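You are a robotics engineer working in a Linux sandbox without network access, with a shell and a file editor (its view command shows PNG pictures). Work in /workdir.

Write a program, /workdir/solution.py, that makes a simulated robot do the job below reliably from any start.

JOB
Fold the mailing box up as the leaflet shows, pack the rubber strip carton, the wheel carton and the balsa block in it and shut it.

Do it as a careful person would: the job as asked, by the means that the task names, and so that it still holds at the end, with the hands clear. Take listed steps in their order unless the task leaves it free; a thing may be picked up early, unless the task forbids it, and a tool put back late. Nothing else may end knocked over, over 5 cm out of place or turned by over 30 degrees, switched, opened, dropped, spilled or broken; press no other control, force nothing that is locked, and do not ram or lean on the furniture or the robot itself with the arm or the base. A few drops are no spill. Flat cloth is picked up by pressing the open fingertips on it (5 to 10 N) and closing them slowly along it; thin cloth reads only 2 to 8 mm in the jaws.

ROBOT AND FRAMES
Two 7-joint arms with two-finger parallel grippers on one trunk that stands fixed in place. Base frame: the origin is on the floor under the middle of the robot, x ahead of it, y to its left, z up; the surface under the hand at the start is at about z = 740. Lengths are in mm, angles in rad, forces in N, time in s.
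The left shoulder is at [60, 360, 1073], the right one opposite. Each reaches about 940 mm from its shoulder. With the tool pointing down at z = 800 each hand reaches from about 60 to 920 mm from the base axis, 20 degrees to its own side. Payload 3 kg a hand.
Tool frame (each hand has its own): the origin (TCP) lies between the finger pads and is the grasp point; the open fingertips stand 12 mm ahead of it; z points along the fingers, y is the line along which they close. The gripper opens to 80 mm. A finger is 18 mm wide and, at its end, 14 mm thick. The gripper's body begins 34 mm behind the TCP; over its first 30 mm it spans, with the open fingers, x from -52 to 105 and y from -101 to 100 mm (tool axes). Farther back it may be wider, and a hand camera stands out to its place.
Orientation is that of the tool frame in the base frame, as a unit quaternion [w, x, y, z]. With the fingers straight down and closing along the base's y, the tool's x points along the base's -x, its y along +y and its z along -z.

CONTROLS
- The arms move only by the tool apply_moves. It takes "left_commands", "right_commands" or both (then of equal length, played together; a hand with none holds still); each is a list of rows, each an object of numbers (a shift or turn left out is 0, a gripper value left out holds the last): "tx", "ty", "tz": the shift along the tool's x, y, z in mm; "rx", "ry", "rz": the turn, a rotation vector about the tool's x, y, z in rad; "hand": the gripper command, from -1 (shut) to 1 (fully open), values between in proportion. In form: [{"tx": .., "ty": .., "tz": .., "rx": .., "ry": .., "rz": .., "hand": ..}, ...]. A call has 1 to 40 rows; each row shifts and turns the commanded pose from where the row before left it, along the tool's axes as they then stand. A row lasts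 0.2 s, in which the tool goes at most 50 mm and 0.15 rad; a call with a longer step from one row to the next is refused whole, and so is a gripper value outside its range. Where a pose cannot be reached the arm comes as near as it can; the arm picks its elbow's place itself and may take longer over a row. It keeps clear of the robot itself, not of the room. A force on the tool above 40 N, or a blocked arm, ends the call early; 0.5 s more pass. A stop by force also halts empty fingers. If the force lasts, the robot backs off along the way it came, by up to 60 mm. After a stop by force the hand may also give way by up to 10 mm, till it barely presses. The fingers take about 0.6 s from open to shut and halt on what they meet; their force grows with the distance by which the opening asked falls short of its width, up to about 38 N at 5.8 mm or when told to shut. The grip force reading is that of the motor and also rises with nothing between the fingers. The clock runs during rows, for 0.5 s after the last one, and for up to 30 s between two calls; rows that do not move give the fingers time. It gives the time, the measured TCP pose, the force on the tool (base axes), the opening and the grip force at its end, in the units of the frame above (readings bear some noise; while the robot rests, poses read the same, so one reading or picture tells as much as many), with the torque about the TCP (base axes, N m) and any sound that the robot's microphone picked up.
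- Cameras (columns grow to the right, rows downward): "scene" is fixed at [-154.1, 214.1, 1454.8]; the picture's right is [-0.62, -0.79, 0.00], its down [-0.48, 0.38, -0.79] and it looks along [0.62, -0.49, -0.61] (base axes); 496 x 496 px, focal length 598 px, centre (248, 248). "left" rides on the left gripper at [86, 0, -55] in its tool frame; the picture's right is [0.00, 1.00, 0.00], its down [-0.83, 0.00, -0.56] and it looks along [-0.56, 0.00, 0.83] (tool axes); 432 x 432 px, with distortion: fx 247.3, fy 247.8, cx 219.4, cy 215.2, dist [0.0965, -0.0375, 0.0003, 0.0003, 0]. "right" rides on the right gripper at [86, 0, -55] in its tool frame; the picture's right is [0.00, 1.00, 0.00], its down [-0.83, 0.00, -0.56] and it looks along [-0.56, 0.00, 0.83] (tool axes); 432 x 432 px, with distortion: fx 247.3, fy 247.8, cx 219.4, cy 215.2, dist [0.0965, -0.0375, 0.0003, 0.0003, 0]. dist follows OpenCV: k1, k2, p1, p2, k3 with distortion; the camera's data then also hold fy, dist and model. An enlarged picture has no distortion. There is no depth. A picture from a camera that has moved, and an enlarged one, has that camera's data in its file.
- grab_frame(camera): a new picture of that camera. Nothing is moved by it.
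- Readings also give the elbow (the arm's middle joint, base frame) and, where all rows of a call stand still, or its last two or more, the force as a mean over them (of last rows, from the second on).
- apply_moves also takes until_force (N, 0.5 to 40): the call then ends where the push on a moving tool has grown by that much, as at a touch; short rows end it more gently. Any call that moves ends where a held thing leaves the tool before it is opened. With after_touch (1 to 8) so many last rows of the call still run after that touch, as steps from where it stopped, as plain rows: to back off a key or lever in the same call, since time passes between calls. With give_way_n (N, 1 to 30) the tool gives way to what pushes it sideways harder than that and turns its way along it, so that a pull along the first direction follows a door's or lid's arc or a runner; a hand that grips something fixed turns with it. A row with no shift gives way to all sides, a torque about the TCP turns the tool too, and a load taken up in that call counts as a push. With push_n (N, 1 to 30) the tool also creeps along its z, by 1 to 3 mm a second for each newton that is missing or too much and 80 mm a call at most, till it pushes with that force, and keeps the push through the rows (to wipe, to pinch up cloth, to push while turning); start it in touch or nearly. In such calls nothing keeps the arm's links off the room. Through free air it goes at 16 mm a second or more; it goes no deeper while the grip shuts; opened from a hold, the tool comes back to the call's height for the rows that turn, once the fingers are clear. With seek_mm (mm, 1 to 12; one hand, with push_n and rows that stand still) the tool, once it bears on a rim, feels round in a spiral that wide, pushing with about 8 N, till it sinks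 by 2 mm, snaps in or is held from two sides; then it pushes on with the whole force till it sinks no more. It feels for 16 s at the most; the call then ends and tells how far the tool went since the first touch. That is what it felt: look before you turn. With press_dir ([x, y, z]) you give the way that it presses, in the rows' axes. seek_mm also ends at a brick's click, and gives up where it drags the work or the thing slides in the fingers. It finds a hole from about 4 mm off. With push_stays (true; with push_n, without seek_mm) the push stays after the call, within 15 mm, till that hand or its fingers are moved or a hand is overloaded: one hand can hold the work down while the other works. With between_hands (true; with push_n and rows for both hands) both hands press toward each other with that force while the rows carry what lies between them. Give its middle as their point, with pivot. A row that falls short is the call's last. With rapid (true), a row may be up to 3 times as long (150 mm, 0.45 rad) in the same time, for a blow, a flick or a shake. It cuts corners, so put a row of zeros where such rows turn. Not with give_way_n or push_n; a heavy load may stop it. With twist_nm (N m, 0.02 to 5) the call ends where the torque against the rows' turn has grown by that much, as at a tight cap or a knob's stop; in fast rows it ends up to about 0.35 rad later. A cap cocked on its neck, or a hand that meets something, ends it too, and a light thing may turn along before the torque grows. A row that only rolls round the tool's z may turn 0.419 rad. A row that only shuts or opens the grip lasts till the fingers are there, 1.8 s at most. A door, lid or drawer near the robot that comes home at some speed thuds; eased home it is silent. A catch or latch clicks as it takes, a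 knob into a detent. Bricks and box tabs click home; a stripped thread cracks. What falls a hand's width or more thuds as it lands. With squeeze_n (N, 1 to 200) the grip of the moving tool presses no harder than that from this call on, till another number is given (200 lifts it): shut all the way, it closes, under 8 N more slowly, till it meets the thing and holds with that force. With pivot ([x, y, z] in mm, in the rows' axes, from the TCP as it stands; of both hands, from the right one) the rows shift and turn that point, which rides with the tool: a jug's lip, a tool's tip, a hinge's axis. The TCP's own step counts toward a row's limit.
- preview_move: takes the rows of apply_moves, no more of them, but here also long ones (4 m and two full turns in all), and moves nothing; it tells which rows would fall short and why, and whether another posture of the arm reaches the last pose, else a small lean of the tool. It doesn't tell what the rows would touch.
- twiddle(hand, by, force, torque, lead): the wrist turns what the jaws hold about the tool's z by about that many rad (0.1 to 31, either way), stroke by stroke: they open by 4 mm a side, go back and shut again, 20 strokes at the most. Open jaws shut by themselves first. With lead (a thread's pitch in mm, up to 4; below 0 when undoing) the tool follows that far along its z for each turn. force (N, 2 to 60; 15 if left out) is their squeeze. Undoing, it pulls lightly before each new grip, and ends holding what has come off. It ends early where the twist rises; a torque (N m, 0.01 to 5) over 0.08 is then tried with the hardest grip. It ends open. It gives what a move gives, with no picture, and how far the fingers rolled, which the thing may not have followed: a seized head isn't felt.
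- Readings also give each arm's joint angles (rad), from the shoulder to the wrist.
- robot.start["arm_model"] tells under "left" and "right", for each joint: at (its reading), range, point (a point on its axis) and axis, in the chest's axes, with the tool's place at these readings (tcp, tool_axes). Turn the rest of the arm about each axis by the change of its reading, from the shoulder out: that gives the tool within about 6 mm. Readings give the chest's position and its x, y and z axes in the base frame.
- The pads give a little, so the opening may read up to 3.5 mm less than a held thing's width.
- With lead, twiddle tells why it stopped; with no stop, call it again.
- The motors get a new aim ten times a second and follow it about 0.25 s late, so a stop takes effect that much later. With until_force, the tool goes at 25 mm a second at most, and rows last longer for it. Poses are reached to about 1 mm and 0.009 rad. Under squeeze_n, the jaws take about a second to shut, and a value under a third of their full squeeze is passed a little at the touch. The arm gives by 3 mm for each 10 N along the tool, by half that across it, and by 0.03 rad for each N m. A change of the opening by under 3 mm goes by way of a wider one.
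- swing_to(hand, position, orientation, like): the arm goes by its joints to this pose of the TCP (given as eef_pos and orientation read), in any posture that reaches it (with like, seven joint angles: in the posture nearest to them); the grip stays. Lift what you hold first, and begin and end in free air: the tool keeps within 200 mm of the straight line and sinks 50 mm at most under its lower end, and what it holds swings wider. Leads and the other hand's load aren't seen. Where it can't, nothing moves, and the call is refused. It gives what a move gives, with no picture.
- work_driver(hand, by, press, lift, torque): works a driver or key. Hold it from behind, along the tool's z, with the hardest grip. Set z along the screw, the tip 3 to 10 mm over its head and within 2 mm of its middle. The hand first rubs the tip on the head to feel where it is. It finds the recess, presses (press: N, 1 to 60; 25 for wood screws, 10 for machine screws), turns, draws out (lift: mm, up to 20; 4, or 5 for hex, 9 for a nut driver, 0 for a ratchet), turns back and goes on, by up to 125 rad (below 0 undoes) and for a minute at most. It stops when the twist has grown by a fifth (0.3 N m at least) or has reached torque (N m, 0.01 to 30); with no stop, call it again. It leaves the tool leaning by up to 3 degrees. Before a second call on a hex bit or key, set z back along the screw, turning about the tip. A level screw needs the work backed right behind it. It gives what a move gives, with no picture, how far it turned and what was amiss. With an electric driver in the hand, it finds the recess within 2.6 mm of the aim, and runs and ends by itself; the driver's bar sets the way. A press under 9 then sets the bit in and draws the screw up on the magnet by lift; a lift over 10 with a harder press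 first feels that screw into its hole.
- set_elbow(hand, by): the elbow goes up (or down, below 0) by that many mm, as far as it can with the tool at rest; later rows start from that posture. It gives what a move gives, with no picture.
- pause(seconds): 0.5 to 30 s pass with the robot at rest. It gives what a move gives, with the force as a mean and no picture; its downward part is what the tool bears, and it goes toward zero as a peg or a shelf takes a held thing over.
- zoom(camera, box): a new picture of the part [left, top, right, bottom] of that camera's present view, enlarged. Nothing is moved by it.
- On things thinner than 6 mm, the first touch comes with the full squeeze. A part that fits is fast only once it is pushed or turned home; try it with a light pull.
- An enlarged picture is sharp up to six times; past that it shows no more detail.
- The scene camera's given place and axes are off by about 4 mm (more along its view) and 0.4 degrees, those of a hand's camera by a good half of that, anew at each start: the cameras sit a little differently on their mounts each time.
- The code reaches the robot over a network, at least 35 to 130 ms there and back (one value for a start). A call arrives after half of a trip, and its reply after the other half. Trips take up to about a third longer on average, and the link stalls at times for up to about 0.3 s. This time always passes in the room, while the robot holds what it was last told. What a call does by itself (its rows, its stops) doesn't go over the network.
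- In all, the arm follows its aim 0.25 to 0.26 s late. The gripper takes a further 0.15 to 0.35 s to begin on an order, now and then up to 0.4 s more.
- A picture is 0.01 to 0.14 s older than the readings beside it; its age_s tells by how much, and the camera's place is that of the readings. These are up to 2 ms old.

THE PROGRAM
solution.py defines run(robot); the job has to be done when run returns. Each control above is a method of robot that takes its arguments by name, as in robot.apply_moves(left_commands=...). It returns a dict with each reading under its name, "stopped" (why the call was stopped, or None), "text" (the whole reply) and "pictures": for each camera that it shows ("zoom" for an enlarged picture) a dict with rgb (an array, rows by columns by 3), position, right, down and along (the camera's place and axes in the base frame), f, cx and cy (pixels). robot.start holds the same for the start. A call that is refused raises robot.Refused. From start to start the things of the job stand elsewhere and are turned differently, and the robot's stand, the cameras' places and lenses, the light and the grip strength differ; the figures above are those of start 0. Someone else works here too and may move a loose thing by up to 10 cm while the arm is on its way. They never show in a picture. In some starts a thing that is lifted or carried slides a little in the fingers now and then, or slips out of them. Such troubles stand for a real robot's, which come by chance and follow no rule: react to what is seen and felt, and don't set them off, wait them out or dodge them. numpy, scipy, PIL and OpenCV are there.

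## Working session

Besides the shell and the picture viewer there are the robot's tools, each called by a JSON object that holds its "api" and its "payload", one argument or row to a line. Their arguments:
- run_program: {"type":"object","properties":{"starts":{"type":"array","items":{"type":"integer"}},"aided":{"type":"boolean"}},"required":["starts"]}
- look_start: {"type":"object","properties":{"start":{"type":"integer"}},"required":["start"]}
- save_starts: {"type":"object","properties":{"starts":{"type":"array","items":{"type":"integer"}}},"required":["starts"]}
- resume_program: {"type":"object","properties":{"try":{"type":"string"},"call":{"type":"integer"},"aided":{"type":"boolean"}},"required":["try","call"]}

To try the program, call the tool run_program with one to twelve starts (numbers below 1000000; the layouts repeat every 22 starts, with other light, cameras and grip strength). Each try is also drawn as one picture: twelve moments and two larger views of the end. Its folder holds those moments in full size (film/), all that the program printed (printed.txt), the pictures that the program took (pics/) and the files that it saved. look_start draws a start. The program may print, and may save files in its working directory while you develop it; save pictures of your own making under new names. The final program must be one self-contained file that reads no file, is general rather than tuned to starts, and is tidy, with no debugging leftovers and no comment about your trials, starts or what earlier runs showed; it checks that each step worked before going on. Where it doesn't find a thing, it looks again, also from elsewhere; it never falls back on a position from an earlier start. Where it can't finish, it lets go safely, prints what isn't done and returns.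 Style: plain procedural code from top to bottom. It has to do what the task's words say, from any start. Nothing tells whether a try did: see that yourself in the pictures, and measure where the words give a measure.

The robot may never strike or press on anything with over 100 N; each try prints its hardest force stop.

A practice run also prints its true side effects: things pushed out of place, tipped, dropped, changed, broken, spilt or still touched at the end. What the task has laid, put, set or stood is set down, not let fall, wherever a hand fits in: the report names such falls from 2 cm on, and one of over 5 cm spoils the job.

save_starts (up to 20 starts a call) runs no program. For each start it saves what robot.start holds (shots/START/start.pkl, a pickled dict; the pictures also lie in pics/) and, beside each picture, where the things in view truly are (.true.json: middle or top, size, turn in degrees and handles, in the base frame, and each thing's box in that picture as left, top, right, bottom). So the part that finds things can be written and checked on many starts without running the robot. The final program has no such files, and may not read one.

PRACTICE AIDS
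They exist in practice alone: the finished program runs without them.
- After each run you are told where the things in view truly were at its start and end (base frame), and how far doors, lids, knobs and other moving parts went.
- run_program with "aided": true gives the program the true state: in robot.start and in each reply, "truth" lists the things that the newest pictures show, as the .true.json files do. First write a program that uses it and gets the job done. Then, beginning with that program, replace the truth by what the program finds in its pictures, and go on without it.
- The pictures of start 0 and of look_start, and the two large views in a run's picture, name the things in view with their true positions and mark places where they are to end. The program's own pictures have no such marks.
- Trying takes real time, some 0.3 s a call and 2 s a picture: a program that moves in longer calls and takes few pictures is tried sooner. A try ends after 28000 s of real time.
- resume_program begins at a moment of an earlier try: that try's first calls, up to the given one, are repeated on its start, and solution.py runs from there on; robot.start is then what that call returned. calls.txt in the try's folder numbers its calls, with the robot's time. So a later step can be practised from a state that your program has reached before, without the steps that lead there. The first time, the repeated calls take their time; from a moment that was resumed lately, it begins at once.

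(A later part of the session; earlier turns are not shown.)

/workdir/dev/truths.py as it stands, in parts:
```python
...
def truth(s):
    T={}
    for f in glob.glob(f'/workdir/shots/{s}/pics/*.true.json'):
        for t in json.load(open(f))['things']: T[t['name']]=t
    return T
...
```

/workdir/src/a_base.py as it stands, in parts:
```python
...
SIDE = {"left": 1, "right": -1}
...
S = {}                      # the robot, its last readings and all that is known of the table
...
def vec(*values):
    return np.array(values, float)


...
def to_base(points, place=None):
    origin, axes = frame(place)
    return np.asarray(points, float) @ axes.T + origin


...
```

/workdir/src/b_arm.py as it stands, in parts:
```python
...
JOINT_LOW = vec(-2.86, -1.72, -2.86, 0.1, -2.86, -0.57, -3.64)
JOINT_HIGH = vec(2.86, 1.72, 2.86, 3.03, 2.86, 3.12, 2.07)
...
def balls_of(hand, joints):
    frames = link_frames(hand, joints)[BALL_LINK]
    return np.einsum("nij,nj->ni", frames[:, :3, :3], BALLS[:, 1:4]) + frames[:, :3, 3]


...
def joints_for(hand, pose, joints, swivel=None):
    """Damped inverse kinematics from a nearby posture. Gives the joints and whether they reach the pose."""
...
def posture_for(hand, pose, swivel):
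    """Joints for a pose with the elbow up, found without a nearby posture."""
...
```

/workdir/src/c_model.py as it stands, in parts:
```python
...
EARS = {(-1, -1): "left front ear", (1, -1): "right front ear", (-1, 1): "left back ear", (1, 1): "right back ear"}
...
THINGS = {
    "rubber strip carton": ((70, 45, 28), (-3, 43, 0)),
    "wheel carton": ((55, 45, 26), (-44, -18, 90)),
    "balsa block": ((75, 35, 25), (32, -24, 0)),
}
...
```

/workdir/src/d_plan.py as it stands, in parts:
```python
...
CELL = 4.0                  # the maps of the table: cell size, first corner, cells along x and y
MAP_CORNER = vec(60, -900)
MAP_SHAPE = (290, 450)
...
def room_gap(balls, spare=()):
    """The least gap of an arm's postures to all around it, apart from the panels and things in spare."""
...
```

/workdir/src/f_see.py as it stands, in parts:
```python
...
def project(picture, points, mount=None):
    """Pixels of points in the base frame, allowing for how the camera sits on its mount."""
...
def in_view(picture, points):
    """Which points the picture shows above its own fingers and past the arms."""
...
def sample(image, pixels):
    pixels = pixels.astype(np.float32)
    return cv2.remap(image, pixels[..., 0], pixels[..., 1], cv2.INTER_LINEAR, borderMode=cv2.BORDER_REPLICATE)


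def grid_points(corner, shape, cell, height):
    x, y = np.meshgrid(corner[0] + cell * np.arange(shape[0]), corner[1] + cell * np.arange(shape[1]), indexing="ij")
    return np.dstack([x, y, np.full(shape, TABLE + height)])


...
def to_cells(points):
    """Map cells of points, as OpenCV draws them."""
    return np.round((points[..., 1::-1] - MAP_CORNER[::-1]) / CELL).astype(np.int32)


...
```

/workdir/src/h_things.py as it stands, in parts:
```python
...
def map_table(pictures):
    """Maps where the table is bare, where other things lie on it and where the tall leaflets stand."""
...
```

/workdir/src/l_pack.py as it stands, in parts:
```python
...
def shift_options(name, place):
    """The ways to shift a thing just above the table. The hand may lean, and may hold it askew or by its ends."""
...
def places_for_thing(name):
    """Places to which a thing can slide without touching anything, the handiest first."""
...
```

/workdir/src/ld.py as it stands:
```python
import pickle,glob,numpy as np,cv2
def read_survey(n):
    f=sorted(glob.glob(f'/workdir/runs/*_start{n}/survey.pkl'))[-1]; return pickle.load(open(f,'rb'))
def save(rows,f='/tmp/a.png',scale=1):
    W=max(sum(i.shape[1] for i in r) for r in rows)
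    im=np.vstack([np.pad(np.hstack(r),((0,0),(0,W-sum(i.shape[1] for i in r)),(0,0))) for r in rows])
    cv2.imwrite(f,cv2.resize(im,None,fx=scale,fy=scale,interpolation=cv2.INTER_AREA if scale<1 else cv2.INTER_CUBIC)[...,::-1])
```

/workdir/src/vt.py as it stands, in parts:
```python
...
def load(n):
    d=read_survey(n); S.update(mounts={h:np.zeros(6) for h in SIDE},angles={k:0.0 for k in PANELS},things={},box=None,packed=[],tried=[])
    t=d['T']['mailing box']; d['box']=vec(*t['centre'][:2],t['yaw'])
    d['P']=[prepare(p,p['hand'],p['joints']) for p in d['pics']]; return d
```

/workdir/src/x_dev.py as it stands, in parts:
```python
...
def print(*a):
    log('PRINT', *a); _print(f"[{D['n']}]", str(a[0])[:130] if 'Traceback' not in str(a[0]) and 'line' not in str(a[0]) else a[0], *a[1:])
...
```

```bash
cd /workdir/src; cat l_pack.py m_lid.py n_run.py x_dev.py dry.py fake.py why.py
```

```text
# ---------------------------------------------------------------- packing

GRASP = 7.0                 # fingertip height at which a thing is taken
CARRY = 58.0                # how far it is lifted to pass over the box's walls


def between(start, end, share):
    return start[0] + share * (end[0] - start[0]), start[1] @ Rotation.from_rotvec(share * rotation_vector(start[1].T @ end[1])).as_matrix()


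def has_finger_room(name, point, rotation, opening, free):
    """Whether the open fingers come down beside a thing without meeting anything else."""
    fingers = to_base([point + way * (opening / 2 + 8) * rotation[:, 1] for way in (1, -1)], S["things"][name])
    return map_at(free, fingers).min() > 12


def pack_options(name):
    """The ways to take a thing across its width and to set it down at its spot in the box."""
    options, width = [], THINGS[name][0][1]
    free = distance_from(taken_cells(set(S["things"]) - {name}))
    for camera, yaw in ((0, 0), (0, 180), (180, 0), (180, 180)):
        place = vec(*to_base(THINGS[name][1])[:2], S["box"][2] + THINGS[name][1][2] + yaw)
        grasp, put = tips_at(GRASP * UP, tool(camera), S["things"][name]), tips_at((GRASP + CARD) * UP, tool(camera), place)
        way = [between(raised(grasp, CARRY), raised(put, CARRY - CARD), share) for share in (0, 0.33, 0.67, 1)]
        turned = np.degrees(np.linalg.norm(rotation_vector(grasp[1].T @ put[1])))
        if turned < 160 and has_finger_room(name, GRASP * UP, tool(camera), width + 10, free):
            options.append(dict(poses=[raised(grasp, HOVER), grasp, *way, put], point=GRASP * UP, rotation=tool(camera), across=width,
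                                opening=width + 20, place=place, cost=turned / 10, spare=[name, "bottom"]))
    return options, None


def shift_options(name, place):
    """The ways to shift a thing just above the table. The hand may lean, and may hold it askew or by its ends."""
    options, free = [], distance_from(taken_cells(set(S["things"]) - {name}))
    for camera in range(0, 360, 15):
        askew, across = abs((camera + 45) % 90 - 45), THINGS[name][0][1 - round(camera / 90) % 2]
        for lean in (0, 20, 35):
            span = across / cos(askew) + (18 + lean / 2.5) * np.tan(np.radians(askew))
            rotation, opening = tool(camera, lean, camera + 180), min(span + 20, 80)
            point = (GRASP + lean / 12) * UP + lean / 5 * heading(camera)
            if askew < 40 and span < 72 and has_finger_room(name, point, rotation, opening, free):
                grasp = tips_at(point, rotation, S["things"][name])
                hover = grasp[0] + HOVER * (UP - grasp[1][:, 2] * [1, 1, 0]), grasp[1]      # back along a lean, so that the fingers hide nothing
                options.append(dict(poses=[hover, raised(grasp, 28), grasp, tips_at(point, rotation, place)], point=point, rotation=rotation,
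                                    across=across, opening=opening, place=place, cost=(lean + span) / 3 + askew, spare=[name]))
    return options, None


def places_for_thing(name):
    """Places to which a thing can slide without touching anything, the handiest first."""
    now = S["things"][name]
    places = now + np.stack(np.meshgrid(np.arange(-240, 241, 15), np.arange(-240, 241, 15), [0]), -1).reshape(-1, 3)
    free = distance_from(taken_cells(set(S["things"]) - {name}) | draw_box(S["box"]))
    rim = to_base(vec(*[(x, y, 0) for x in (-0.5, 0, 0.5) for y in (-0.5, 0, 0.5)]) * THINGS[name][0], (0, 0, now[2]))[:, :2]
    least = np.minimum(map_at(free, now[:2] + rim) - 3, 8)
    for share in np.linspace(1, 0.1, 10):
        places = places[(map_at(free, (now + share * (places - now))[:, None, :2] + rim) >= least).all(1)]
    places = places[map_at(S["table"], places) > 48]
    reach = np.min([np.hypot(places[:, 0] - 60, places[:, 1] - 360 * side) for side in SIDE.values()], 0)
    cost = np.linalg.norm(places - now, axis=1) + 3 * np.maximum(reach - 720, 0)
    return best_places(places, cost + 3 * np.maximum(80 - map_at(free, places), 0) + 2 * np.maximum(150 - map_at(S["clutter"][-1][1], places), 0), now)


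def plan_for(name):
    """A way to pack a thing or, where an upright hand cannot take it, a way to shift it to where one can. Or None."""
    chosen, here = choose(*pack_options(name)), S["things"][name]
    for place in places_for_thing(name) if chosen is None and not is_in_box(here) else []:
        S["things"][name] = place
        suits = choose(*pack_options(name))
        S["things"][name] = here
        chosen = suits and choose(*shift_options(name, place))
        if chosen:
            break
    return chosen


def is_in_box(place):
    return (abs(to_box(vec(*place[:2], 0))[:2]) < [80, 66]).all()


def sight_thing(name, hand):
    """Finds a thing again from the hand that hovers over it. Tells whether it lies about where it was taken to be."""
    before = S["things"][name]
    place = search_thing(name, [take_picture(hand)], before, 160, 2)
    if place is None:
        find_thing(name, [look_from(before[:2], 440, BASE)])
        return False
    place[2] = before[2] + (place[2] - before[2] + 90) % 180 - 90
    S["things"][name] = place
    return np.linalg.norm(place - before) < 20


def take(name, work):
    """Closes the hovering hand on a thing. Gives the pose in which it holds it."""
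    hand, grasp = work["hand"], tips_at(work["point"], work["rotation"], S["things"][name])
    move(hand, [raised(grasp, 28)], grip=work["opening"])
    if move(hand, [grasp], step=5, until_force=5):
        raise RuntimeError(f"the fingers met something beside the {name}")
    set_grip(hand, 0)
    if not work["across"] - 5 < width_of(hand) < work["opening"] - 5:
        raise RuntimeError(f"the {name} is not between the fingers")
    return grasp


def bring(name, hand, poses):
    """Carries a held thing through poses. Should it slip out, it is looked for under the hand."""
    try:
        move(hand, poses, step=24)
    finally:
        S["things"][name] = vec(*pose_of(hand)[0][:2], S["things"][name][2])
    if width_of(hand) < 20:
        raise RuntimeError(f"the {name} has slipped out")


def set_down(hand, pose, opening):
    move(hand, [raised(pose, -5)], step=3, until_force=3)
    set_grip(hand, opening)
    lift(hand)


def put_in_box(name, work, grasp):
    """Lifts a held thing over the wall and sets it down at its spot; if that is not free, it goes back to where it lay."""
    hand, (over, put) = work["hand"], work["poses"][-2:]
    bring(name, hand, [raised(grasp, CARRY), over])
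    if move(hand, [raised(put, 14)], step=5, until_force=8):
        bring(name, hand, [over, raised(grasp, CARRY), raised(grasp, 14)])
        set_down(hand, grasp, work["opening"])
        raise RuntimeError(f"the {name} does not go into its place")
    set_down(hand, put, work["across"] + 6)
    seen = search_thing(name, [take_picture(hand)], work["place"], 110, 2)
    if seen is None or not is_in_box(seen):
        raise RuntimeError(f"the {name} is not to be seen in the box")


def pack(name):
    """Packs a thing. One that an upright hand cannot take where it lies is first shifted to a handier place."""
    for _ in range(6):
        chosen = plan_for(name)
        if chosen is None and is_in_box(S["things"][name]):
            break
        if chosen:
            go(chosen)
        work = (chosen or get_ready(pack_options, name))[0]
        if sight_thing(name, work["hand"]):
            grasp = take(name, work)
            if is_in_box(work["place"]):
                put_in_box(name, work, grasp)
                break
            bring(name, work["hand"], [raised(grasp, 6), raised(work["poses"][-1], 6)])
            set_down(work["hand"], work["poses"][-1], work["opening"])
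    else:
        raise RuntimeError(f"the {name} does not stay where it is seen")
    del S["things"][name]
    S["packed"].append(name)


# ---------------------------------------------------------------- the lid

def on_lid(back, slope, along):
    """A point (y, z) of the lid's outer face, with the back wall at an angle and the lid at a slope to the table."""
    return vec(79, 1.5) + 45 * heading(back)[:2] + along * heading(slope)[:2] + 1.5 * heading(slope - 90)[:2]


def on_flap(slope, flap):
    """The point of the flap's outer face at which it is pushed, with the back wall against its ears."""
    return vec(82, 46.5) + 148 * heading(slope)[:2] + 29 * heading(slope + flap)[:2] + 1.5 * heading(slope + flap - 90)[:2]


def finger_pose(option, y, z, lean):
    """An open hand that leans away from the box, with the near corners of its fingertips at a point (y, z)."""
    away = option["away"]
    return tips_at(vec(option["at"], y + away * 9 * cos(lean), z - 9 * sin(lean)), turn(heading(180), away * lean) @ option["rotation"])


def lid_options():
    """One hand works the lid with one finger while the rest of it passes beside the box; the other is at the front wall."""
    works = [dict(at=125 * sx, away=1, pair=sx, rotation=tool(camera), spare=list(PANELS)) for sx in SIDES for camera in (90, -90)]
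    holds = [dict(at=25 * sx, away=-1, pair=sx, rotation=tool(-90), spare=list(PANELS)) for sx in SIDES]
    for work in works:
        ways = (305, HOVER, 0), (305, 21, 0), (230, 110, 0), (155, 150, 0), (300, 55, 25), (215, 90, 25), (124, 122, 25), (126, 9, 25), (20, 53, 25)
        work["poses"] = [finger_pose(work, *way) for way in ways]
    for hold in holds:
        hold["poses"] = [finger_pose(hold, *way) for way in ((-110, HOVER, 40), (-80.5, 39, 40), (-116, 105, 15), (-57, 88, 15), (-63, 55, 15))]
    return works, holds


def raise_lid(work):
    """Lifts the lid by its flap, gets behind it, swings it upright and then raises the back wall by their crease."""
    hand = work["hand"]

    def round_crease(ways):
        return [finger_pose(work, 124 + radius * cos(angle), 1.5 + radius * sin(angle), lean) for radius, angle, lean in ways]

    move(hand, [finger_pose(work, 305, 21, 0)], grip=80)
    move(hand, round_crease([(166, 7.3, 0), (153, 9.5, 0)]), step=6, rest=2)
    S["angles"]["lid"] = max(S["angles"]["lid"], 25.0)
    move(hand, round_crease([(152, angle, 0) for angle in (15, 25, 35, 45, 55, 65, 78)]), step=12, rest=3)
    move(hand, round_crease([(156, 60, 0), (170, 40, 0), (200, 25, 15), (190, 16, 25)]), step=25)
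    move(hand, round_crease([(125, angle, 25) for angle in (18, 30, 45)] + [(124, 60, 25), (123, 75, 25), (122, 89, 25)]), step=12, rest=3)
    move(hand, [finger_pose(work, y, z, 25) for y, z in ((123, 70), (126, 30), (130, 9.5))], step=15)
    bite = 0                                    # the finger lifts the crease by friction, so it has to bear on it
    for y in np.arange(126, 112, -2.5):
        move(hand, [finger_pose(work, y, 9.5, 25)], step=3, rest=3)
        if force_on(hand)[1] > 4:
            bite = 126 - y
            break
    S["angles"].update({"back wall": 50.0, "lid": 45.0})
    arc = (8, 86, 1), (20, 86, 1), (35, 88, 0.9), (50, 98, 0.7), (65, 113, 0.5), (82, 130, 0.4)
    move(hand, [finger_pose(work, *on_lid(back, slope, 8) - [share * bite, 0], 25) for back, slope, share in arc], step=5, rest=3)
    move(hand, [finger_pose(work, y, z, 25) for y, z in ((100, 50), (120, 42), (122, 70))], step=12)


def shut_lid():
    """Brings the lid over, tucks its flap in behind the inner wall and presses it home."""
    chosen = work, hold = get_ready(lid_options)
    hand, other = work["hand"], hold["hand"]
    glance(chosen)
    move(other, [finger_pose(hold, -92, 39, 40)], grip=80)
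    move(other, [finger_pose(hold, -80.5, 39, 40)], step=4)
    raise_lid(work)
    shapes = (47, 93, 35), (65, 112, 38), (80, 127, 46), (86, 139, 54), (86, 152, 62)
    move(hand, [finger_pose(work, *on_lid(*shape), 25) for shape in shapes], step=5, rest=4)
    if np.linalg.norm(force_on(hand)) > 14:
        raise RuntimeError("the lid does not come over")
    move(other, [finger_pose(hold, -110, 42, 40), finger_pose(hold, -116, 105, 15), finger_pose(hold, *on_flap(152, 35), 15)], step=20)
    move(other, [finger_pose(hold, *on_flap(152, flap), 15) for flap in (50, 65, 80, 95, 105)], step=4, rest=2)
    for slope in (158, 165):
        move(other, [finger_pose(hold, *on_flap(slope, 105), 15)], step=3)
        move(hand, [finger_pose(work, *on_lid(86, slope - 2, 62), 25)], step=3)
    move(hand, [finger_pose(work, *on_lid(86, 171, 62), 25)], step=3, rest=2)
    move(other, [finger_pose(hold, -82, 60, 15), finger_pose(hold, -110, 75, 25), hold["poses"][0]], step=15)
    bear_down(hand, 13)
    home = tips_of(hand)[2] < 53.5
    move(hand, [finger_pose(work, 35, 66, 25), finger_pose(work, 135, 75, 25)], step=20)      # clear of a lid that springs back
    lift(hand, 200)
    picture = look_from(vec(0, 0), 420)
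    fit_box([picture])
    colours, shown = from_above(picture, to_base(grid_points((-70, -55), (36, 28), CELL, 48 - TABLE)))
    if not home or not shown.any() or (colours[shown][:, 0] > -0.22).mean() > 0.05:     # the things or the table still show
        raise RuntimeError("the lid does not stay shut")
    S["angles"].update({"back wall": 90.0, "lid": 90.0, "flap": 90.0})


# ---------------------------------------------------------------- the job

def job_steps():
    """The steps in the leaflet's order; the side that the arms reach where the blank lies comes first."""
    sides = sorted(SIDES.values(), key=lambda name: choose(*fold_options(name)) is None)
    return ([(f"fold up the {name}", stand_up, name, 146, 72) for name in sides]
            + [(f"fold in the {name}", stand_up, name, 156 + 6 * sy, 80 + 2 * sy) for (_, sy), name in EARS.items()]
            + [("roll in the front wall", roll_front_wall)]
            + [(f"pack the {name}", pack, name) for name in THINGS]
            + [(f"crease the {name}", stand_up, name, 170, 92) for name in WINGS.values()]
            + [("crease the flap", stand_up, "flap", 100, 42), ("shut the lid", shut_lid)])


def attempt(title, step, *arguments):
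    """Does a step, and after a mishap backs off, looks again and repeats it. Tells whether it got done."""
    S["tried"] = []
    for failures in range(7):
        S["failures"] = failures
        try:
            if failures:
                back_off()
                if step is not survey:
                    find_box()
            step(*arguments)
            return True
        except (RuntimeError, S["robot"].Refused) as mishap:
            print(f"{title}: {mishap}")
    return False


def withdraw():
    back_off()
    go(choose([{"poses": [PARK["left"]], "hand": "left"}]))


def run(robot):
    S.update(robot=robot, readings=dict(robot.start), clicks=0, box=None, things={}, packed=[], tried=[],
             angles=dict.fromkeys(PANELS, 0.0), mounts={hand: np.zeros(6) for hand in SIDE}, clutter=[(275, np.zeros(MAP_SHAPE))])
    S["aim"] = {hand: pose_of(hand) for hand in SIDE}
    steps = job_steps() if attempt("find the box and the things", survey) else [("the whole job", None)]
    while steps and steps[0][1] and attempt(*steps[0]):
        steps.pop(0)
    try:
        withdraw()
    except (RuntimeError, robot.Refused) as mishap:
        print(f"withdraw the hands: {mishap}")
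    print("Not done: " + ", ".join(title for title, *_ in steps) if steps else "The box is packed and shut.")


# ================================================================ development overlay
import pickle, base64, zlib, time, traceback
np.set_printoptions(precision=1, suppress=True, linewidth=200)
D = dict(n=0, T={}, pics=[], step=0, verbose=True, resume=None, stop=None)
SH = {'left side': 'LS', 'right side': 'RS', 'left front ear': 'LF', 'right front ear': 'RF', 'left back ear': 'LB', 'right back ear': 'RB',
      'front wall': 'FW', 'wall top': 'WT', 'inner wall': 'IW', 'back wall': 'BW', 'lid': 'LID', 'left lid wing': 'LW', 'right lid wing': 'RW', 'lid flap': 'FL'}
def log(*a):
    D.setdefault('log', []).append(f"[{D['n']} {S['readings']['t']:.0f}s] " + ' '.join(str(x) for x in a))
    open('log.txt', 'a').write(D['log'][-1] + '\n')
def angs():
    return ' '.join(f"{v}{D['T']['mailing box ' + k]['now']:.0f}" for k, v in SH.items() if 'mailing box ' + k in D['T'] and abs(D['T']['mailing box ' + k]['now']) > 1.5)
def boxerr():
    t = D['T'].get('mailing box')
    if t is None or S['box'] is None: return ''
    return f"box off {to_box(t['centre'])[:2]} yaw {t['yaw'] - S['box'][2]:.1f} z {t['centre'][2] - 741:.0f} tilt {t['tilt']}"
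def short(o): return o['hand'][0] + (str(round(np.degrees(np.arctan2(*o['rotation'][1::-1, 0])))) + (f"@{o['at']}" if 'at' in o else '') + (f"@{o['point'][0]:.0f},{o['point'][1]:.0f}" if 'point' in o else '') if 'rotation' in o else '-')
_call = call
def call(control, **a):
    try: r = _call(control, **a)
    except S['robot'].Refused as e:
        log('REFUSED', control, str(e)[:200]); raise
    D['n'] += 1
    for t in r.get('truth') or []: D['T'][t['name']] = t
    if 'out of reach' in r['text'] or 'fall short' in r['text']: log('SHORT', [l for l in r['text'].split('\n') if 'out of reach' in l or 'fall short' in l][0][:200])
    if r['stopped']: log('STOP', control, r['stopped'][:110])
    for line in r['text'].split('\n'):
        if 'heard' in line: log('SOUND', line[:100])
    if D['verbose'] and control in ('apply_moves', 'pause') and S['box'] is not None:
        h = next((k[:-9] for k in a if k.endswith('_commands')), D.get('h', 'left')); D['h'] = h
        log('   .', h[0], 'tips', tips_of(h), 'F', force_on(h), f'w {width_of(h):.1f}', '| other F', force_on(OTHER[h]), '|', angs(), '|', boxerr())
    return r
_take = take_picture
def take_picture(hand):
    p = dict(call("grab_frame", camera=hand)["pictures"][hand]); j = {arm: joints_of(arm) for arm in SIDE}
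    D['pics'].append(dict(p, hand=hand, joints=j, n=D['n'], T=dict(D['T']), box=None if S['box'] is None else S['box'].copy(), angles=dict(S['angles']), mounts=dict(S['mounts']), things=dict(S['things'])))
    return prepare(p, hand, j)
_go = go
def go(options):
    if options: log('go', *[short(o) for o in options])
    _go(options)
_fit = fit_box
def fit_box(pictures, **k):
    before = S['box'].copy(); ok = _fit(pictures, **k); log('fit', ok, S['fit'], 'moved', S['box'] - before, boxerr()); return ok
_sa = standing_angle
def standing_angle(picture, name):
    a = _sa(picture, name); log('angle', name, a, f"score {S['score']:.2f}", '|', angs()); return a
_st = search_thing
def search_thing(name, pictures, middle, reach, cell):
    p = _st(name, pictures, middle, reach, cell); t = D['T'].get(name)
    if p is not None or reach != 170: log('thing', name, p, f"score {S['score']:.2f}", '' if t is None or p is None else f"err {p[:2] - t['centre'][:2]} {(p[2] - t['yaw'] + 90) % 180 - 90:.0f}"); return p
_carry = carry
def carry(chosen, place):
    log('CARRY', S['box'], place); _carry(chosen, place)
_attempt = attempt
def attempt(title, step, *a):
    if D['stop'] is not None and D['step'] >= D['stop']: return False
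    log('=====', D['step'], title); t0 = time.process_time()
    ok = _attempt(title, step, *a); D['step'] += 1
    log('done' if ok else 'FAILED', title, f'cpu {time.process_time() - t0:.0f}', angs(), boxerr())
    pickle.dump(dict(S={k: v for k, v in S.items() if k not in ('robot', 'readings')}, n=D['n'], step=D['step'], T=D['T'], done=D.setdefault('done', []) + [title]), open(f"state{D['step']:02d}.pkl", 'wb'))
    D['done'].append(title)
    if step is survey: pickle.dump(dict(pics=D['pics'], T=D['T']), open('survey.pkl', 'wb'))
    return ok
_print = print
def print(*a):
    log('PRINT', *a); _print(f"[{D['n']}]", str(a[0])[:130] if 'Traceback' not in str(a[0]) and 'line' not in str(a[0]) else a[0], *a[1:])
_run = run
def run(robot):
    for t in robot.start.get('truth') or []: D['T'][t['name']] = t
    try:
        if D['resume'] is None: _run(robot)
        else:
            st = pickle.loads(zlib.decompress(base64.b64decode(D['resume'])))
            S.update(st['S'], tried=[], robot=robot, readings=dict(robot.start)); D.update(n=st['n'], step=st['step'], T=st['T'], done=st['done'])
            if 'experiment' in globals(): experiment()
            else:
                steps = [s for s in job_steps() if s[0] not in D['done']]
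                while steps and attempt(*steps[0]): steps.pop(0)
                withdraw(); print('left:', [s[0] for s in steps])
    except Exception:
        print(traceback.format_exc()[-900:])
    pickle.dump(D['pics'], open('pics.pkl', 'wb'))
    _print('t', S['readings']['t'], angs())
import sys,time; sys.path.insert(0,'/workdir/src')
exec(open('/workdir/src/vt.py').read())
sys.path.insert(0,'/workdir/dev'); from truths import truth
def go(c):
    if c is None: raise RuntimeError('infeasible')
def carry(way,place): print('\n    carry',way[0]['hand'][0],way[0]['sx'],place,end=' '); S['box']=place
def sight_thing(*a): return True
def set_down(*a): pass
def put_in_box(*a): pass
def take(name,w): S['w']=w; return w['poses'][1]
def bring(name,hand,poses): w=S['w']; print('\n    shift',S['things'][name],w['place'],short(w),'lean %.0f'%np.degrees(np.arccos(-w['rotation'][2,2])),end=' '); S['things'][name]=w['place']
def short(o): return o['hand'][0]+str(round(np.degrees(np.arctan2(*o['rotation'][1::-1,0]))))+(f"@{o['at']}" if 'at' in o else '')+(f"@{o['point'][1]:.0f}" if 'point' in o else '') if 'rotation' in o else '-'
for n in [int(a) for a in sys.argv[1:]] or LAY:
    d=load(n); S['box']=d['box']; t0=time.time()
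    for name in THINGS:
        t=d['T'].get(name) or truth(n)[name]; S['things'][name]=vec(*t['centre'][:2],t['yaw'])
    map_table(d['P']); print('\n==',n,S['box'],end=' ')
    for title,step,*a in job_steps():
        f={stand_up:fold_options,roll_front_wall:roll_options,pack:pack_options,shut_lid:lid_options}[step]
        if f is None: continue
        if step is pack:
            try: pack(*a); print(a[0][:2],end=' | ')
            except RuntimeError: print('\n    FAIL',title,S['things'].pop(a[0]),end=' '); S['packed'].append(a[0])
            continue
        try: w,h=get_ready(f,*a[:1]); print(''.join(x[0] for x in title.split()[-3:] if x not in('the','up','in')),short(w),short(h),end=' | ')
        except RuntimeError: print('\n    FAIL',title,S['things'].get(a[0]) if a else '',end=' ')
        if step is stand_up: S['angles'][a[0]]=a[2]+2
        if step is pack: del S['things'][a[0]]; S['packed'].append(a[0])
        if step is roll_front_wall: S["angles"].update({"front wall": 89.0, "wall top": 87.0, "inner wall": 94.0})
    print(round(time.time()-t0),'s',flush=True)
# a kinematic stand-in for the robot, to try planning offline
import sys; sys.path.insert(0,'/workdir/dev')
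from truths import *
class Fake:
    class Refused(Exception): pass
    def __init__(s,n,ns):
        s.start=start(n); s.ns=ns; s.r={k:v for k,v in s.start.items() if k!='pictures'}; s.start['truth']=list(truth(n).values()); s.n=0; s.log=[]
    def put(s,h,q):
        ns=s.ns; F=ns['link_frames'](h,q)[7]; x,y,z,w=ns['Rotation'].from_matrix(F[:3,:3]).as_quat()
        s.r.update({h+'_joint angles':list(q),h+'_eef_pos':list(F[:3,3]),h+'_orientation':[w,x,y,z]})
    def rep(s): return dict(s.r,stopped=None,text='',pictures={'left':{},'right':{}})
    def swing_to(s,hand,position,orientation,like): s.put(hand,np.array(like)); s.log.append(hand[0]); s.r['t']+=2; return s.rep()
    def grab_frame(s,camera): return s.rep()
    def apply_moves(s,**k):
        ns=s.ns
        for h in ('left','right'):
            q=np.array(s.r[h+'_joint angles']); F=ns['link_frames'](h,q)[7]; p,R=F[:3,3],F[:3,:3]
            for row in k.get(h+'_commands',[]):
                p=p+R@[row.get(a,0) for a in('tx','ty','tz')]; R=R@ns['Rotation'].from_rotvec([row.get(a,0) for a in('rx','ry','rz')]).as_matrix(); q,ok=ns['joints_for'](h,(p,R),q); s.r['t']+=0.2
                if not ok: print('unreached',h,p)
            s.put(h,q)
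        return s.rep()
import sys,time; sys.path.insert(0,'/workdir/src')
exec(open('/workdir/src/vt.py').read())
def bare():
    S.update(mounts={h:np.zeros(6) for h in SIDE},angles={k:0.0 for k in PANELS},things={},box=vec(480,-100,0),packed=[],folded={},clutter=[],table=np.full(MAP_SHAPE,99.))
def name(o): return str(round(np.degrees(np.arctan2(*o['rotation'][1::-1,0]))))+(f"@{o['at']}" if 'at' in o else '')+(f"@{o['point'][0]:.0f},{o['point'][1]:.0f}" if 'point' in o else '')
def why(works,holds):
    for h in SIDE:
        W=[(o,postures(h,o)) for o in works]; H=[(o,postures(OTHER[h],o)) for o in holds]
        print(' worker',h,[(name(o),round(max([w[0] for w in p],default=-99))) for o,p in W]); print('   holder',[(name(o),round(max([w[0] for w in p],default=-99))) for o,p in H])
        for o,p in W:
            if p: print('     ',name(o),[round(max([arm_gap(a[2][:,None],b[2]) for a in p for b in q],default=-99)) for _,q in H])
```

```bash
cd /workdir/src; cat vt.py vmap.py; cat > /tmp/w17.py <<'E'
import sys,time; sys.path.insert(0,'/workdir/src')
exec(open('/workdir/src/vt.py').read())
sys.path.insert(0,'/workdir/dev'); from truths import truth
for n in (17,21):
    d=load(n); S['box']=d['box']
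    for name in THINGS:
        t=d['T'].get(name) or truth(n)[name]; S['things'][name]=vec(*t['centre'][:2],t['yaw'])
    map_table(d['P']); print('==',n,S['box'],S['things'])
    for k,t in truth(n).items():
        if 'centre' in t and 'mailing box ' not in k: print('   ',k,t['centre'],t.get('size'),t.get('yaw'))
    S["angles"].update({"front wall": 89.0, "wall top": 87.0, "inner wall": 94.0,'left side':89,'right side':89}); S['angles'].update(dict.fromkeys(EARS.values(),89.))
    name='rubber strip carton'
    P=places_for_thing(name); print(np.array(P))
    opts=shift_options(name,P[0])[0]
    for o in opts:
        out=[]
        for hand in SIDE:
            reach = max(np.linalg.norm(p - 207 * r[:, 2] - vec(60, 360 * SIDE[hand], 1073)) for p, r in o["poses"])
            if reach>810: out.append(f'{hand[0]} reach {reach:.0f}'); continue
            for swivel in (15,55):
                joints, reached = posture_for(hand, o["poses"][0], swivel); path=[joints]
                for pose in o['poses'][1:]:
                    if reached: joints,reached=joints_for(hand,pose,joints); path.append(joints)
                path=np.array(path)
                margin = min((path - JOINT_LOW).min(), (JOINT_HIGH - path).min(), (path[:, 3].min() - 0.6) / 2)
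                balls = np.array([balls_of(hand, j) for j in path])
                out.append(f'{hand[0]}{swivel} reach {reach:.0f} {reached} m {margin:.2f} room {[round(room_gap(b,[name])) for b in balls]}')
        print(round(np.degrees(np.arctan2(*o['rotation'][1::-1,0]))),'lean %.0f'%np.degrees(np.arccos(-o['rotation'][2,2])),out)
E
python3 /tmp/w17.py
```

```text
from ld import *
ns=globals()
for f in 'a_base b_arm c_model d_plan e_move f_see g_find h_things i_look j_carry k_fold l_pack m_lid n_run'.split():
    try: exec(open(f'/workdir/src/{f}.py').read(),ns)
    except FileNotFoundError: pass
np.set_printoptions(precision=2,suppress=True,linewidth=170)
LAY=sorted(int(f.split('_start')[1].split('/')[0]) for f in glob.glob('/workdir/runs/*/survey.pkl')); LAY=sorted(set(LAY))
def load(n):
    d=read_survey(n); S.update(mounts={h:np.zeros(6) for h in SIDE},angles={k:0.0 for k in PANELS},things={},box=None,packed=[],tried=[])
    t=d['T']['mailing box']; d['box']=vec(*t['centre'][:2],t['yaw'])
    d['P']=[prepare(p,p['hand'],p['joints']) for p in d['pics']]; return d
import sys,time; sys.path.insert(0,'/workdir/src')
exec(open('/workdir/src/vt.py').read())
sys.path.insert(0,'/workdir/dev'); from truths import truth; ims=[]
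for n in LAY:
    d=load(n); S['box']=d['box']; fit_box(d['P'][2:],True); t0=time.time()
    for name in THINGS:
        t=d['T'][name]; S['things'][name]=vec(*t['centre'][:2],t['yaw'])
    map_table(d['P'])
    pts=grid_points(MAP_CORNER,MAP_SHAPE,CELL,0)
    acc=np.zeros(MAP_SHAPE+(3,)); w=np.zeros(MAP_SHAPE)
    for p in d['P']:
        k=in_view(p,pts)*(500/np.linalg.norm(pts-p['position'],axis=-1))**8; acc+=k[...,None]*sample(p['rgb'],project(p,pts)); w+=k
    im=(acc/np.maximum(w,1e-9)[...,None]).astype(np.uint8).copy()
    for m,c in ((S['table']>0,(0,255,0)),(S['clutter'][0][1]==0,(0,0,255)),(S['clutter'][1][1]==0,(255,0,0))):
        cv2.drawContours(im,cv2.findContours(m.astype(np.uint8),cv2.RETR_LIST,cv2.CHAIN_APPROX_NONE)[0],-1,c,1)
    t=d['T'].get('box leaflet') or truth(n).get('box leaflet') or dict(centre=[0,0],size=[1,1,1],yaw=0); cv2.polylines(im,[to_cells(to_base(vec((1,1,0),(1,-1,0),(-1,-1,0),(-1,1,0))*t['size']/2,(*t['centre'][:2],t['yaw'])))],True,(255,255,0))
    ims.append(im[:250][::-1,::-1]); print(n,round(time.time()-t0,1),end='; ')
save([ims[i:i+4] for i in range(0,13,4)])
== 17 [615. 152.  84.] {'rubber strip carton': array([898., 109., 123.]), 'wheel carton': array([ 690.,  -63., -153.]), 'balsa block': array([818., -98., -44.])}
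    mailing box [615.0, 152.0, 741.0] [193.0, 158.0, 3.0] 84.0
    rubber strip carton [898.0, 109.0, 754.0] [70.0, 45.0, 28.0] 123.0
    wheel carton [690.0, -63.0, 753.0] [55.0, 45.0, 26.0] -153.0
    balsa block [818.0, -98.0, 752.0] [75.0, 35.0, 25.0] -44.0
[[763. 109. 123.]
 [763.  64. 123.]
 [763. 154. 123.]
 [763.  19. 123.]
 [763. 199. 123.]
 [808.  94. 123.]
 [718.  19. 123.]
 [808. 139. 123.]
 [808.  49. 123.]
 [763. -26. 123.]
 [763. 244. 123.]
 [808. 184. 123.]
 [838.  19. 123.]
 [853.  94. 123.]
 [673. 319. 123.]]
0 lean 0 ['l reach 881', 'r reach 966']
0 lean 20 ['l reach 966', 'r reach 975']
0 lean 35 ['l reach 1030', 'r reach 992']
90 lean 0 ['l reach 881', 'r reach 966']
90 lean 20 ['l reach 954', 'r reach 1076']
90 lean 35 ['l reach 1011', 'r reach 1153']
150 lean 0 ['l reach 881', 'r reach 966']
150 lean 20 ['l reach 862', 'r reach 1017']
150 lean 35 ['l reach 854', 'r reach 1060']
165 lean 0 ['l reach 881', 'r reach 966']
165 lean 20 ['l reach 845', 'r reach 989']
165 lean 35 ['l reach 826', 'r reach 1016']
180 lean 0 ['l reach 881', 'r reach 966']
-180 lean 20 ['l reach 830', 'r reach 966']
-180 lean 35 ['l15 reach 801 False m -0.03 room [-25, -25]', 'l55 reach 801 False m 0.00 room [-25]', 'r reach 971']
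-90 lean 0 ['l reach 881', 'r reach 966']
-90 lean 20 ['l reach 839', 'r reach 897']
-90 lean 35 ['l reach 816', 'r reach 854']
-30 lean 0 ['l reach 881', 'r reach 966']
-30 lean 20 ['l reach 920', 'r reach 939']
-30 lean 35 ['l reach 957', 'r reach 925']
-15 lean 0 ['l reach 881', 'r reach 966']
== 21 [531. 131.  30.] {'rubber strip carton': array([ 876.,  113., -149.]), 'wheel carton': array([803., -33., 125.]), 'balsa block': array([746., -63., 138.])}
    mailing box [531.0, 131.0, 741.0] [193.0, 158.0, 3.0] 30.0
    rubber strip carton [876.0, 113.0, 754.0] [70.0, 45.0, 28.0] -149.0
    wheel carton [803.0, -33.0, 753.0] [55.0, 45.0, 26.0] 125.0
    balsa block [746.0, -63.0, 752.0] [75.0, 35.0, 25.0] 138.0
    box leaflet [749.0, 411.0, 873.0] [420.0, 193.0, 265.0] -62.0
[[ 711.   53. -149.]
 [ 666.   23. -149.]
 [ 741.   83. -149.]
 [ 636.   -7. -149.]
 [ 726.  128. -149.]
 [ 666.   68. -149.]
 [ 771.  113. -149.]
 [ 756.   38. -149.]
 [ 801.   83. -149.]
 [ 696.   -7. -149.]
 [ 696.  158. -149.]
 [ 831.  113. -149.]
 [ 846.   68. -149.]
 [ 801.  143. -149.]
 [ 801.   38. -149.]]
0 lean 0 ['l reach 859', 'r reach 949']
0 lean 20 ['l reach 934', 'r reach 1059']
0 lean 35 ['l reach 993', 'r reach 1137']
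15 lean 0 ['l reach 859', 'r reach 949']
15 lean 20 ['l reach 911', 'r reach 1055']
15 lean 35 ['l reach 957', 'r reach 1130']
30 lean 0 ['l reach 859', 'r reach 949']
30 lean 20 ['l reach 884', 'r reach 1044']
30 lean 35 ['l reach 913', 'r reach 1114']
90 lean 0 ['l reach 859', 'r reach 949']
90 lean 20 ['l reach 810', 'r reach 952']
90 lean 35 ['l15 reach 782 True m 0.08 room [-46, -48, -48, 14]', 'l55 reach 782 False m 0.00 room [-51]', 'r reach 960']
150 lean 0 ['l reach 859', 'r reach 949']
150 lean 20 ['l15 reach 794 True m 0.00 room [-11, -12, -12, 32]', 'l55 reach 794 True m -0.04 room [-11, -23, -18, 32]', 'r reach 890']
150 lean 35 ['l15 reach 754 True m 0.17 room [-21, -18, -15, 17]', 'l55 reach 754 True m 0.16 room [-21, -21, -21, 17]', 'r reach 854']
165 lean 0 ['l reach 859', 'r reach 949']
165 lean 20 ['l15 reach 803 False m -0.03 room [-2, 0, 4]', 'l55 reach 803 False m -0.12 room [-2, -4, 4]', 'r reach 882']
165 lean 35 ['l15 reach 769 True m 0.12 room [13, -2, -2, -3]', 'l55 reach 769 True m 0.12 room [13, -2, -2, -3]', 'r reach 841']
180 lean 0 ['l reach 859', 'r reach 949']
-180 lean 20 ['l reach 815', 'r reach 880']
-180 lean 35 ['l15 reach 791 True m 0.01 room [45, 14, 14, -5]', 'l55 reach 791 True m -0.00 room [45, 14, 14, -5]', 'r reach 837']
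-165 lean 0 ['l reach 859', 'r reach 949']
-165 lean 20 ['l reach 831', 'r reach 883']
-165 lean 35 ['l reach 818', 'r reach 842']
-150 lean 0 ['l reach 859', 'r reach 949']
-150 lean 20 ['l reach 849', 'r reach 891']
-150 lean 35 ['l reach 848', 'r reach 856']
-90 lean 0 ['l reach 859', 'r reach 949']
-90 lean 20 ['l reach 941', 'r reach 954']
-90 lean 35 ['l reach 1004', 'r reach 966']
-30 lean 0 ['l reach 859', 'r reach 949']
-30 lean 20 ['l reach 963', 'r reach 1046']
-30 lean 35 ['l reach 1038', 'r reach 1116']
-15 lean 0 ['l reach 859', 'r reach 949']
-15 lean 20 ['l reach 952', 'r reach 1056']
-15 lean 35 ['l reach 1021', 'r reach 1132']
```

{"api": "look_start", "payload": {
  "start": 17
}}

```text
t: 0.0
left_eef_pos: [494.3, 215.2, 1072.6]
left_orientation: [0.0, 0.0, 1.0, 0.0]
left_ft_force: [0.5, 0.4, -0.7]
left_ft_torque: [-0.02, -0.02, 0.01]
left_grip_width: 80.2
left_grasp_force: 0.0
left_joint angles: [0.178, -0.271, 0.136, 2.361, 0.042, 1.049, 0.288]
left_elbow: [51.8, 349.5, 1400.8]
right_eef_pos: [532.7, -183.4, 1007.2]
right_orientation: [0.0, 0.0, 1.0, 0.0]
right_ft_force: [0.3, 0.4, -0.8]
right_ft_torque: [0.01, 0.02, 0.0]
right_grip_width: 80.1
right_grasp_force: 0.0
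right_joint angles: [0.278, -0.049, 0.08, 2.304, 0.005, 0.888, 0.354]
right_elbow: [123.3, -333.4, 1392.6]
chest position: [0.0, -0.0, 1073.0]
chest axes: [[1.0, 0.0, 0.0], [0.0, 1.0, 0.0], [0.0, 0.0, 1.0]]
pictures: runs/070_start17/pics/000_scene.png, runs/070_start17/pics/000_right.png, runs/070_start17/pics/000_left.png
```

{"api": "look_start", "payload": {
  "start": 21
}}

```text
t: 0.0
left_eef_pos: [537.4, 232.5, 979.5]
left_orientation: [0.0, 0.0, 1.0, 0.0]
left_ft_force: [0.2, 0.3, -0.3]
left_ft_torque: [-0.02, 0.02, -0.01]
left_grip_width: 79.9
left_grasp_force: 0.0
left_joint angles: [0.185, -0.035, 0.075, 2.368, 0.003, 0.81, 0.258]
left_elbow: [129.7, 343.7, 1394.1]
right_eef_pos: [630.0, -152.3, 1052.1]
right_orientation: [0.0, 0.0, 1.0, 0.0]
right_ft_force: [-0.4, -0.3, 0.1]
right_ft_torque: [-0.01, -0.02, -0.01]
right_grip_width: 80.1
right_grasp_force: 0.0
right_joint angles: [0.284, 0.192, 0.07, 1.869, -0.016, 1.08, 0.36]
right_elbow: [193.9, -314.0, 1364.6]
chest position: [0.1, 0.1, 1073.0]
chest axes: [[1.0, 0.0, 0.0], [0.0, 1.0, 0.0], [0.0, 0.0, 1.0]]
pictures: runs/071_start21/pics/000_scene.png, runs/071_start21/pics/000_right.png, runs/071_start21/pics/000_left.png
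```

```bash
cd /workdir; python3 -c "
from PIL import Image
a=[Image.open(f).convert('RGB') for f in ('runs/070_start17/pics/000_scene.png','runs/071_start21/pics/000_scene.png')]
im=Image.new('RGB',(sum(x.width for x in a),a[0].height)); x=0
for b in a: im.paste(b,(x,0)); x+=b.width
im.resize((im.width*3//2,im.height*3//2)).save('/tmp/a.png')"; cat > /tmp/m17.py <<'E'
import sys,time; sys.path.insert(0,'/workdir/src')
exec(open('/workdir/src/vt.py').read())
sys.path.insert(0,'/workdir/dev'); from truths import truth; ims=[]
for n in (17,21):
    d=load(n); S['box']=d['box']
    for name in THINGS:
        t=d['T'].get(name) or truth(n)[name]; S['things'][name]=vec(*t['centre'][:2],t['yaw'])
    map_table(d['P'])
    pts=grid_points(MAP_CORNER,MAP_SHAPE,CELL,0)
    acc=np.zeros(MAP_SHAPE+(3,)); w=np.zeros(MAP_SHAPE)
    for p in d['P']:
        k=in_view(p,pts)*(500/np.linalg.norm(pts-p['position'],axis=-1))**8; acc+=k[...,None]*sample(p['rgb'],project(p,pts)); w+=k
    im=(acc/np.maximum(w,1e-9)[...,None]).astype(np.uint8).copy()
    for m,c in ((S['table']>0,(0,255,0)),(S['clutter'][0][1]==0,(0,0,255)),(S['clutter'][1][1]==0,(255,0,0)),(S['clutter'][2][1]==0,(255,0,255))):
        cv2.drawContours(im,cv2.findContours(m.astype(np.uint8),cv2.RETR_LIST,cv2.CHAIN_APPROX_NONE)[0],-1,c,1)
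    t=d['T'].get('box leaflet') or truth(n).get('box leaflet') or dict(centre=[0,0],size=[1,1,1],yaw=0); print(t); cv2.polylines(im,[to_cells(to_base(vec((1,1,0),(1,-1,0),(-1,-1,0),(-1,1,0))*t['size']/2,(*t['centre'][:2],t['yaw'])))],True,(255,255,0))
    ims.append(cv2.resize(im[::-1,::-1],None,fx=1.7,fy=1.7))
from PIL import Image
Image.fromarray(np.hstack(ims)).save('/tmp/b.png')
E
python3 /tmp/m17.py
```

```text
{'centre': [0, 0], 'size': [1, 1, 1], 'yaw': 0}
{'name': 'box leaflet', 'centre': [749.0, 411.0, 873.0], 'size': [420.0, 193.0, 265.0], 'yaw': -62.0, 'tilt': 0, 'foot_top_z': [740.0, 1005.0]}
```

View /tmp/a.png

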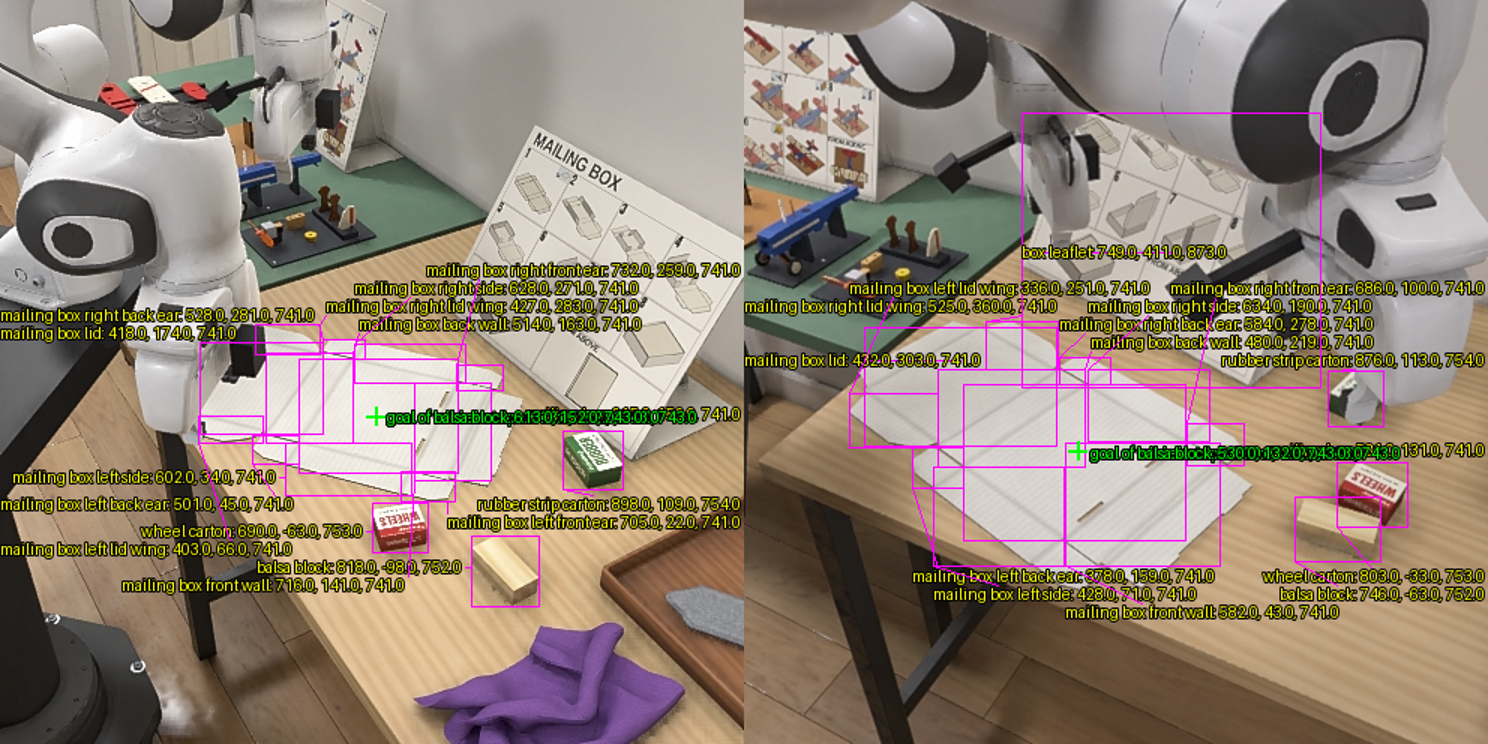

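View /tmp/b.png

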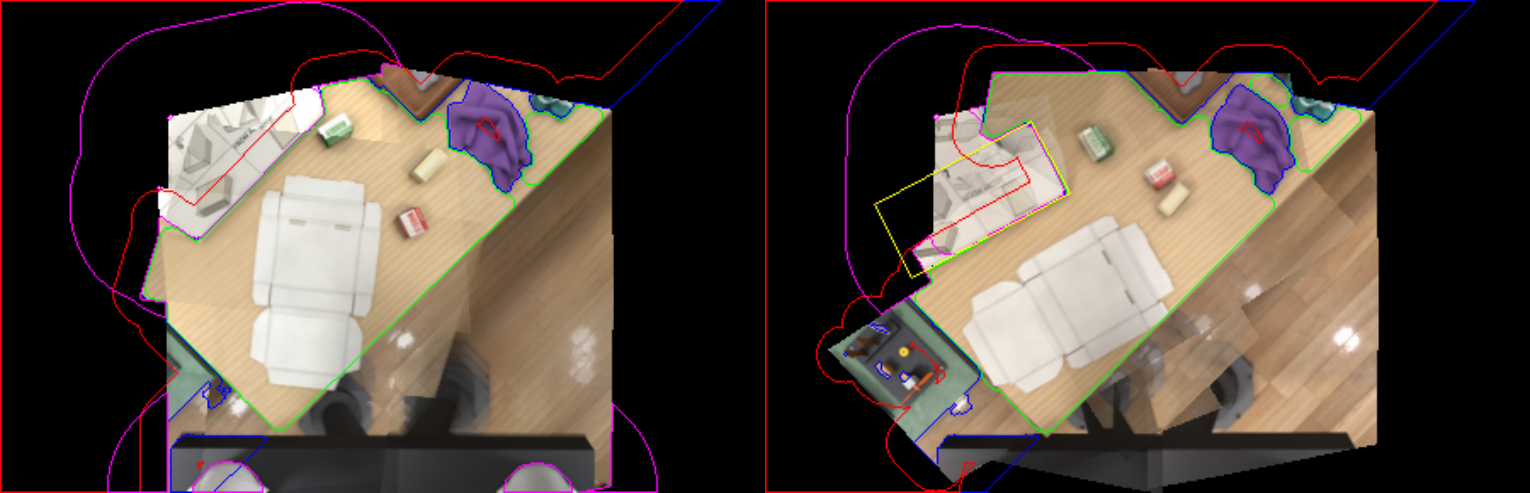

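```bash
cd /workdir; ls runs | tail -22; for r in runs/068* runs/069*; do echo "#### $r"; cut -c1-150 $r/log.txt | head -50; done
```

```text
061_start18
062_start18
063_start18
064_start18
065_start18
066_start18
067_start23
067_start25
067_start26
067_start27
067_start28
067_start29
067_start30
067_start32
067_start36
067_start39
067_start40
067_start41
068_start41
069_start5
070_start17
071_start21
#### runs/068_start41
#### runs/069_start5
[4 3s] go l90@560,230 r-90@560,-270
[8 10s] go l90@0,90 r-
[11 15s] go l0@0,210 r-
[13 19s] go r-90@-35,-131 l-
[16 27s] go r0@0,-230 l-
[18 30s] fit True (573, 591) moved [-2.9  4.4 -0.8] box off [ 0.9 -0.1] yaw -0.2 z 0 tilt 0
[18 30s] thing rubber strip carton [ 660. -160.   24.] score 0.46 err [-3. -2.] -1
[18 30s] thing wheel carton [ 496. -128.  184.] score 0.27 err [ 0. -1.] 0
[18 30s] thing balsa block [624. -52. 168.] score 0.68 err [-1. -1.] -2
[18 30s] go l0@593,-113 r-
[21 44s] thing rubber strip carton [ 664. -156.   24.] score 0.46 err [1. 2.] -1
[21 44s] thing wheel carton [ 496. -128.  184.] score 0.33 err [ 0. -1.] 0
[21 44s] thing balsa block [624. -52. 168.] score 0.66 err [-1. -1.] -2
[21 44s] go l- r-
[27 58s] SHORT right hand would fall short: row 23, 24, 25, 26, 27, 28 (row 23: the arm would meet the other arm; short by 4.0 mm and 0.0 rad; no clea
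[28 58s] go l- r-
[36 64s] go l- r-
[41 69s] SHORT right hand would fall short: row 19, 20, 21, 22, 23, 24, 25 (row 19: the arm would meet the other arm; short by 4.0 mm and 0.0 rad; no 
[42 69s] go l- r-
[48 80s] SHORT right hand would fall short: row 22, 23, 24, 25, 26, 27, 28, 29 (row 22: the arm would meet the other arm; short by 4.0 mm and 0.0 rad;
[49 80s] go l- r-
[52 86s] SHORT left hand would fall short: row 15, 16, 17, 18, 19, 20, 21, 22, 23, 24, 25, 26, 27, 28, 29, 30 (row 15: the arm would meet the other ar
[53 86s] SHORT left hand would fall short: row 15, 16, 17, 18, 19, 20, 21, 22, 23, 24 (row 15: the arm would meet the other arm; short by 4.0 mm and 0
[54 86s] SHORT right hand would fall short: row 29, 30 (row 29: the arm would meet the other arm; short by 4.0 mm and 0.0 rad; no clear posture reache
[55 86s] go l- r-
[59 92s] SHORT left hand would fall short: row 24, 25, 26, 27, 28, 29, 30 (row 24: the arm would meet the other arm; short by 4.0 mm and 0.0 rad; no c
[61 92s] go l- r-
[64 100s] SHORT left hand would fall short: row 21, 22, 23, 24, 25, 26, 27, 28, 29, 30 (row 21: the arm would meet the other arm; short by 4.0 mm and 
[65 100s] SHORT left hand would fall short: row 14, 15, 16, 17, 18, 19 (row 14: the arm would meet the other arm; short by 4.0 mm and 0.0 rad; no clea
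[66 100s] SHORT right hand would fall short: row 20, 21, 22, 23, 24, 25 (row 20: the arm would meet the other arm; short by 4.0 mm and 0.0 rad; no cle
[67 100s] go l- r-
[70 108s] SHORT left hand would fall short: row 29, 30 (row 29: the arm would meet the other arm; short by 4.0 mm and 0.0 rad; no clear posture reache
[72 108s] SHORT left hand would fall short: row 25, 26, 27, 28, 29, 30 (row 25: the arm would meet the other arm; short by 4.0 mm and 0.0 rad; no clea
[75 108s] SHORT right hand would fall short: row 25, 26, 27, 28, 29, 30 (row 25: the arm would meet the other arm; short by 4.0 mm and 0.0 rad; no cle
[77 108s] PRINT 38cut: runs/068_start41/log.txt: No such file or directory
```

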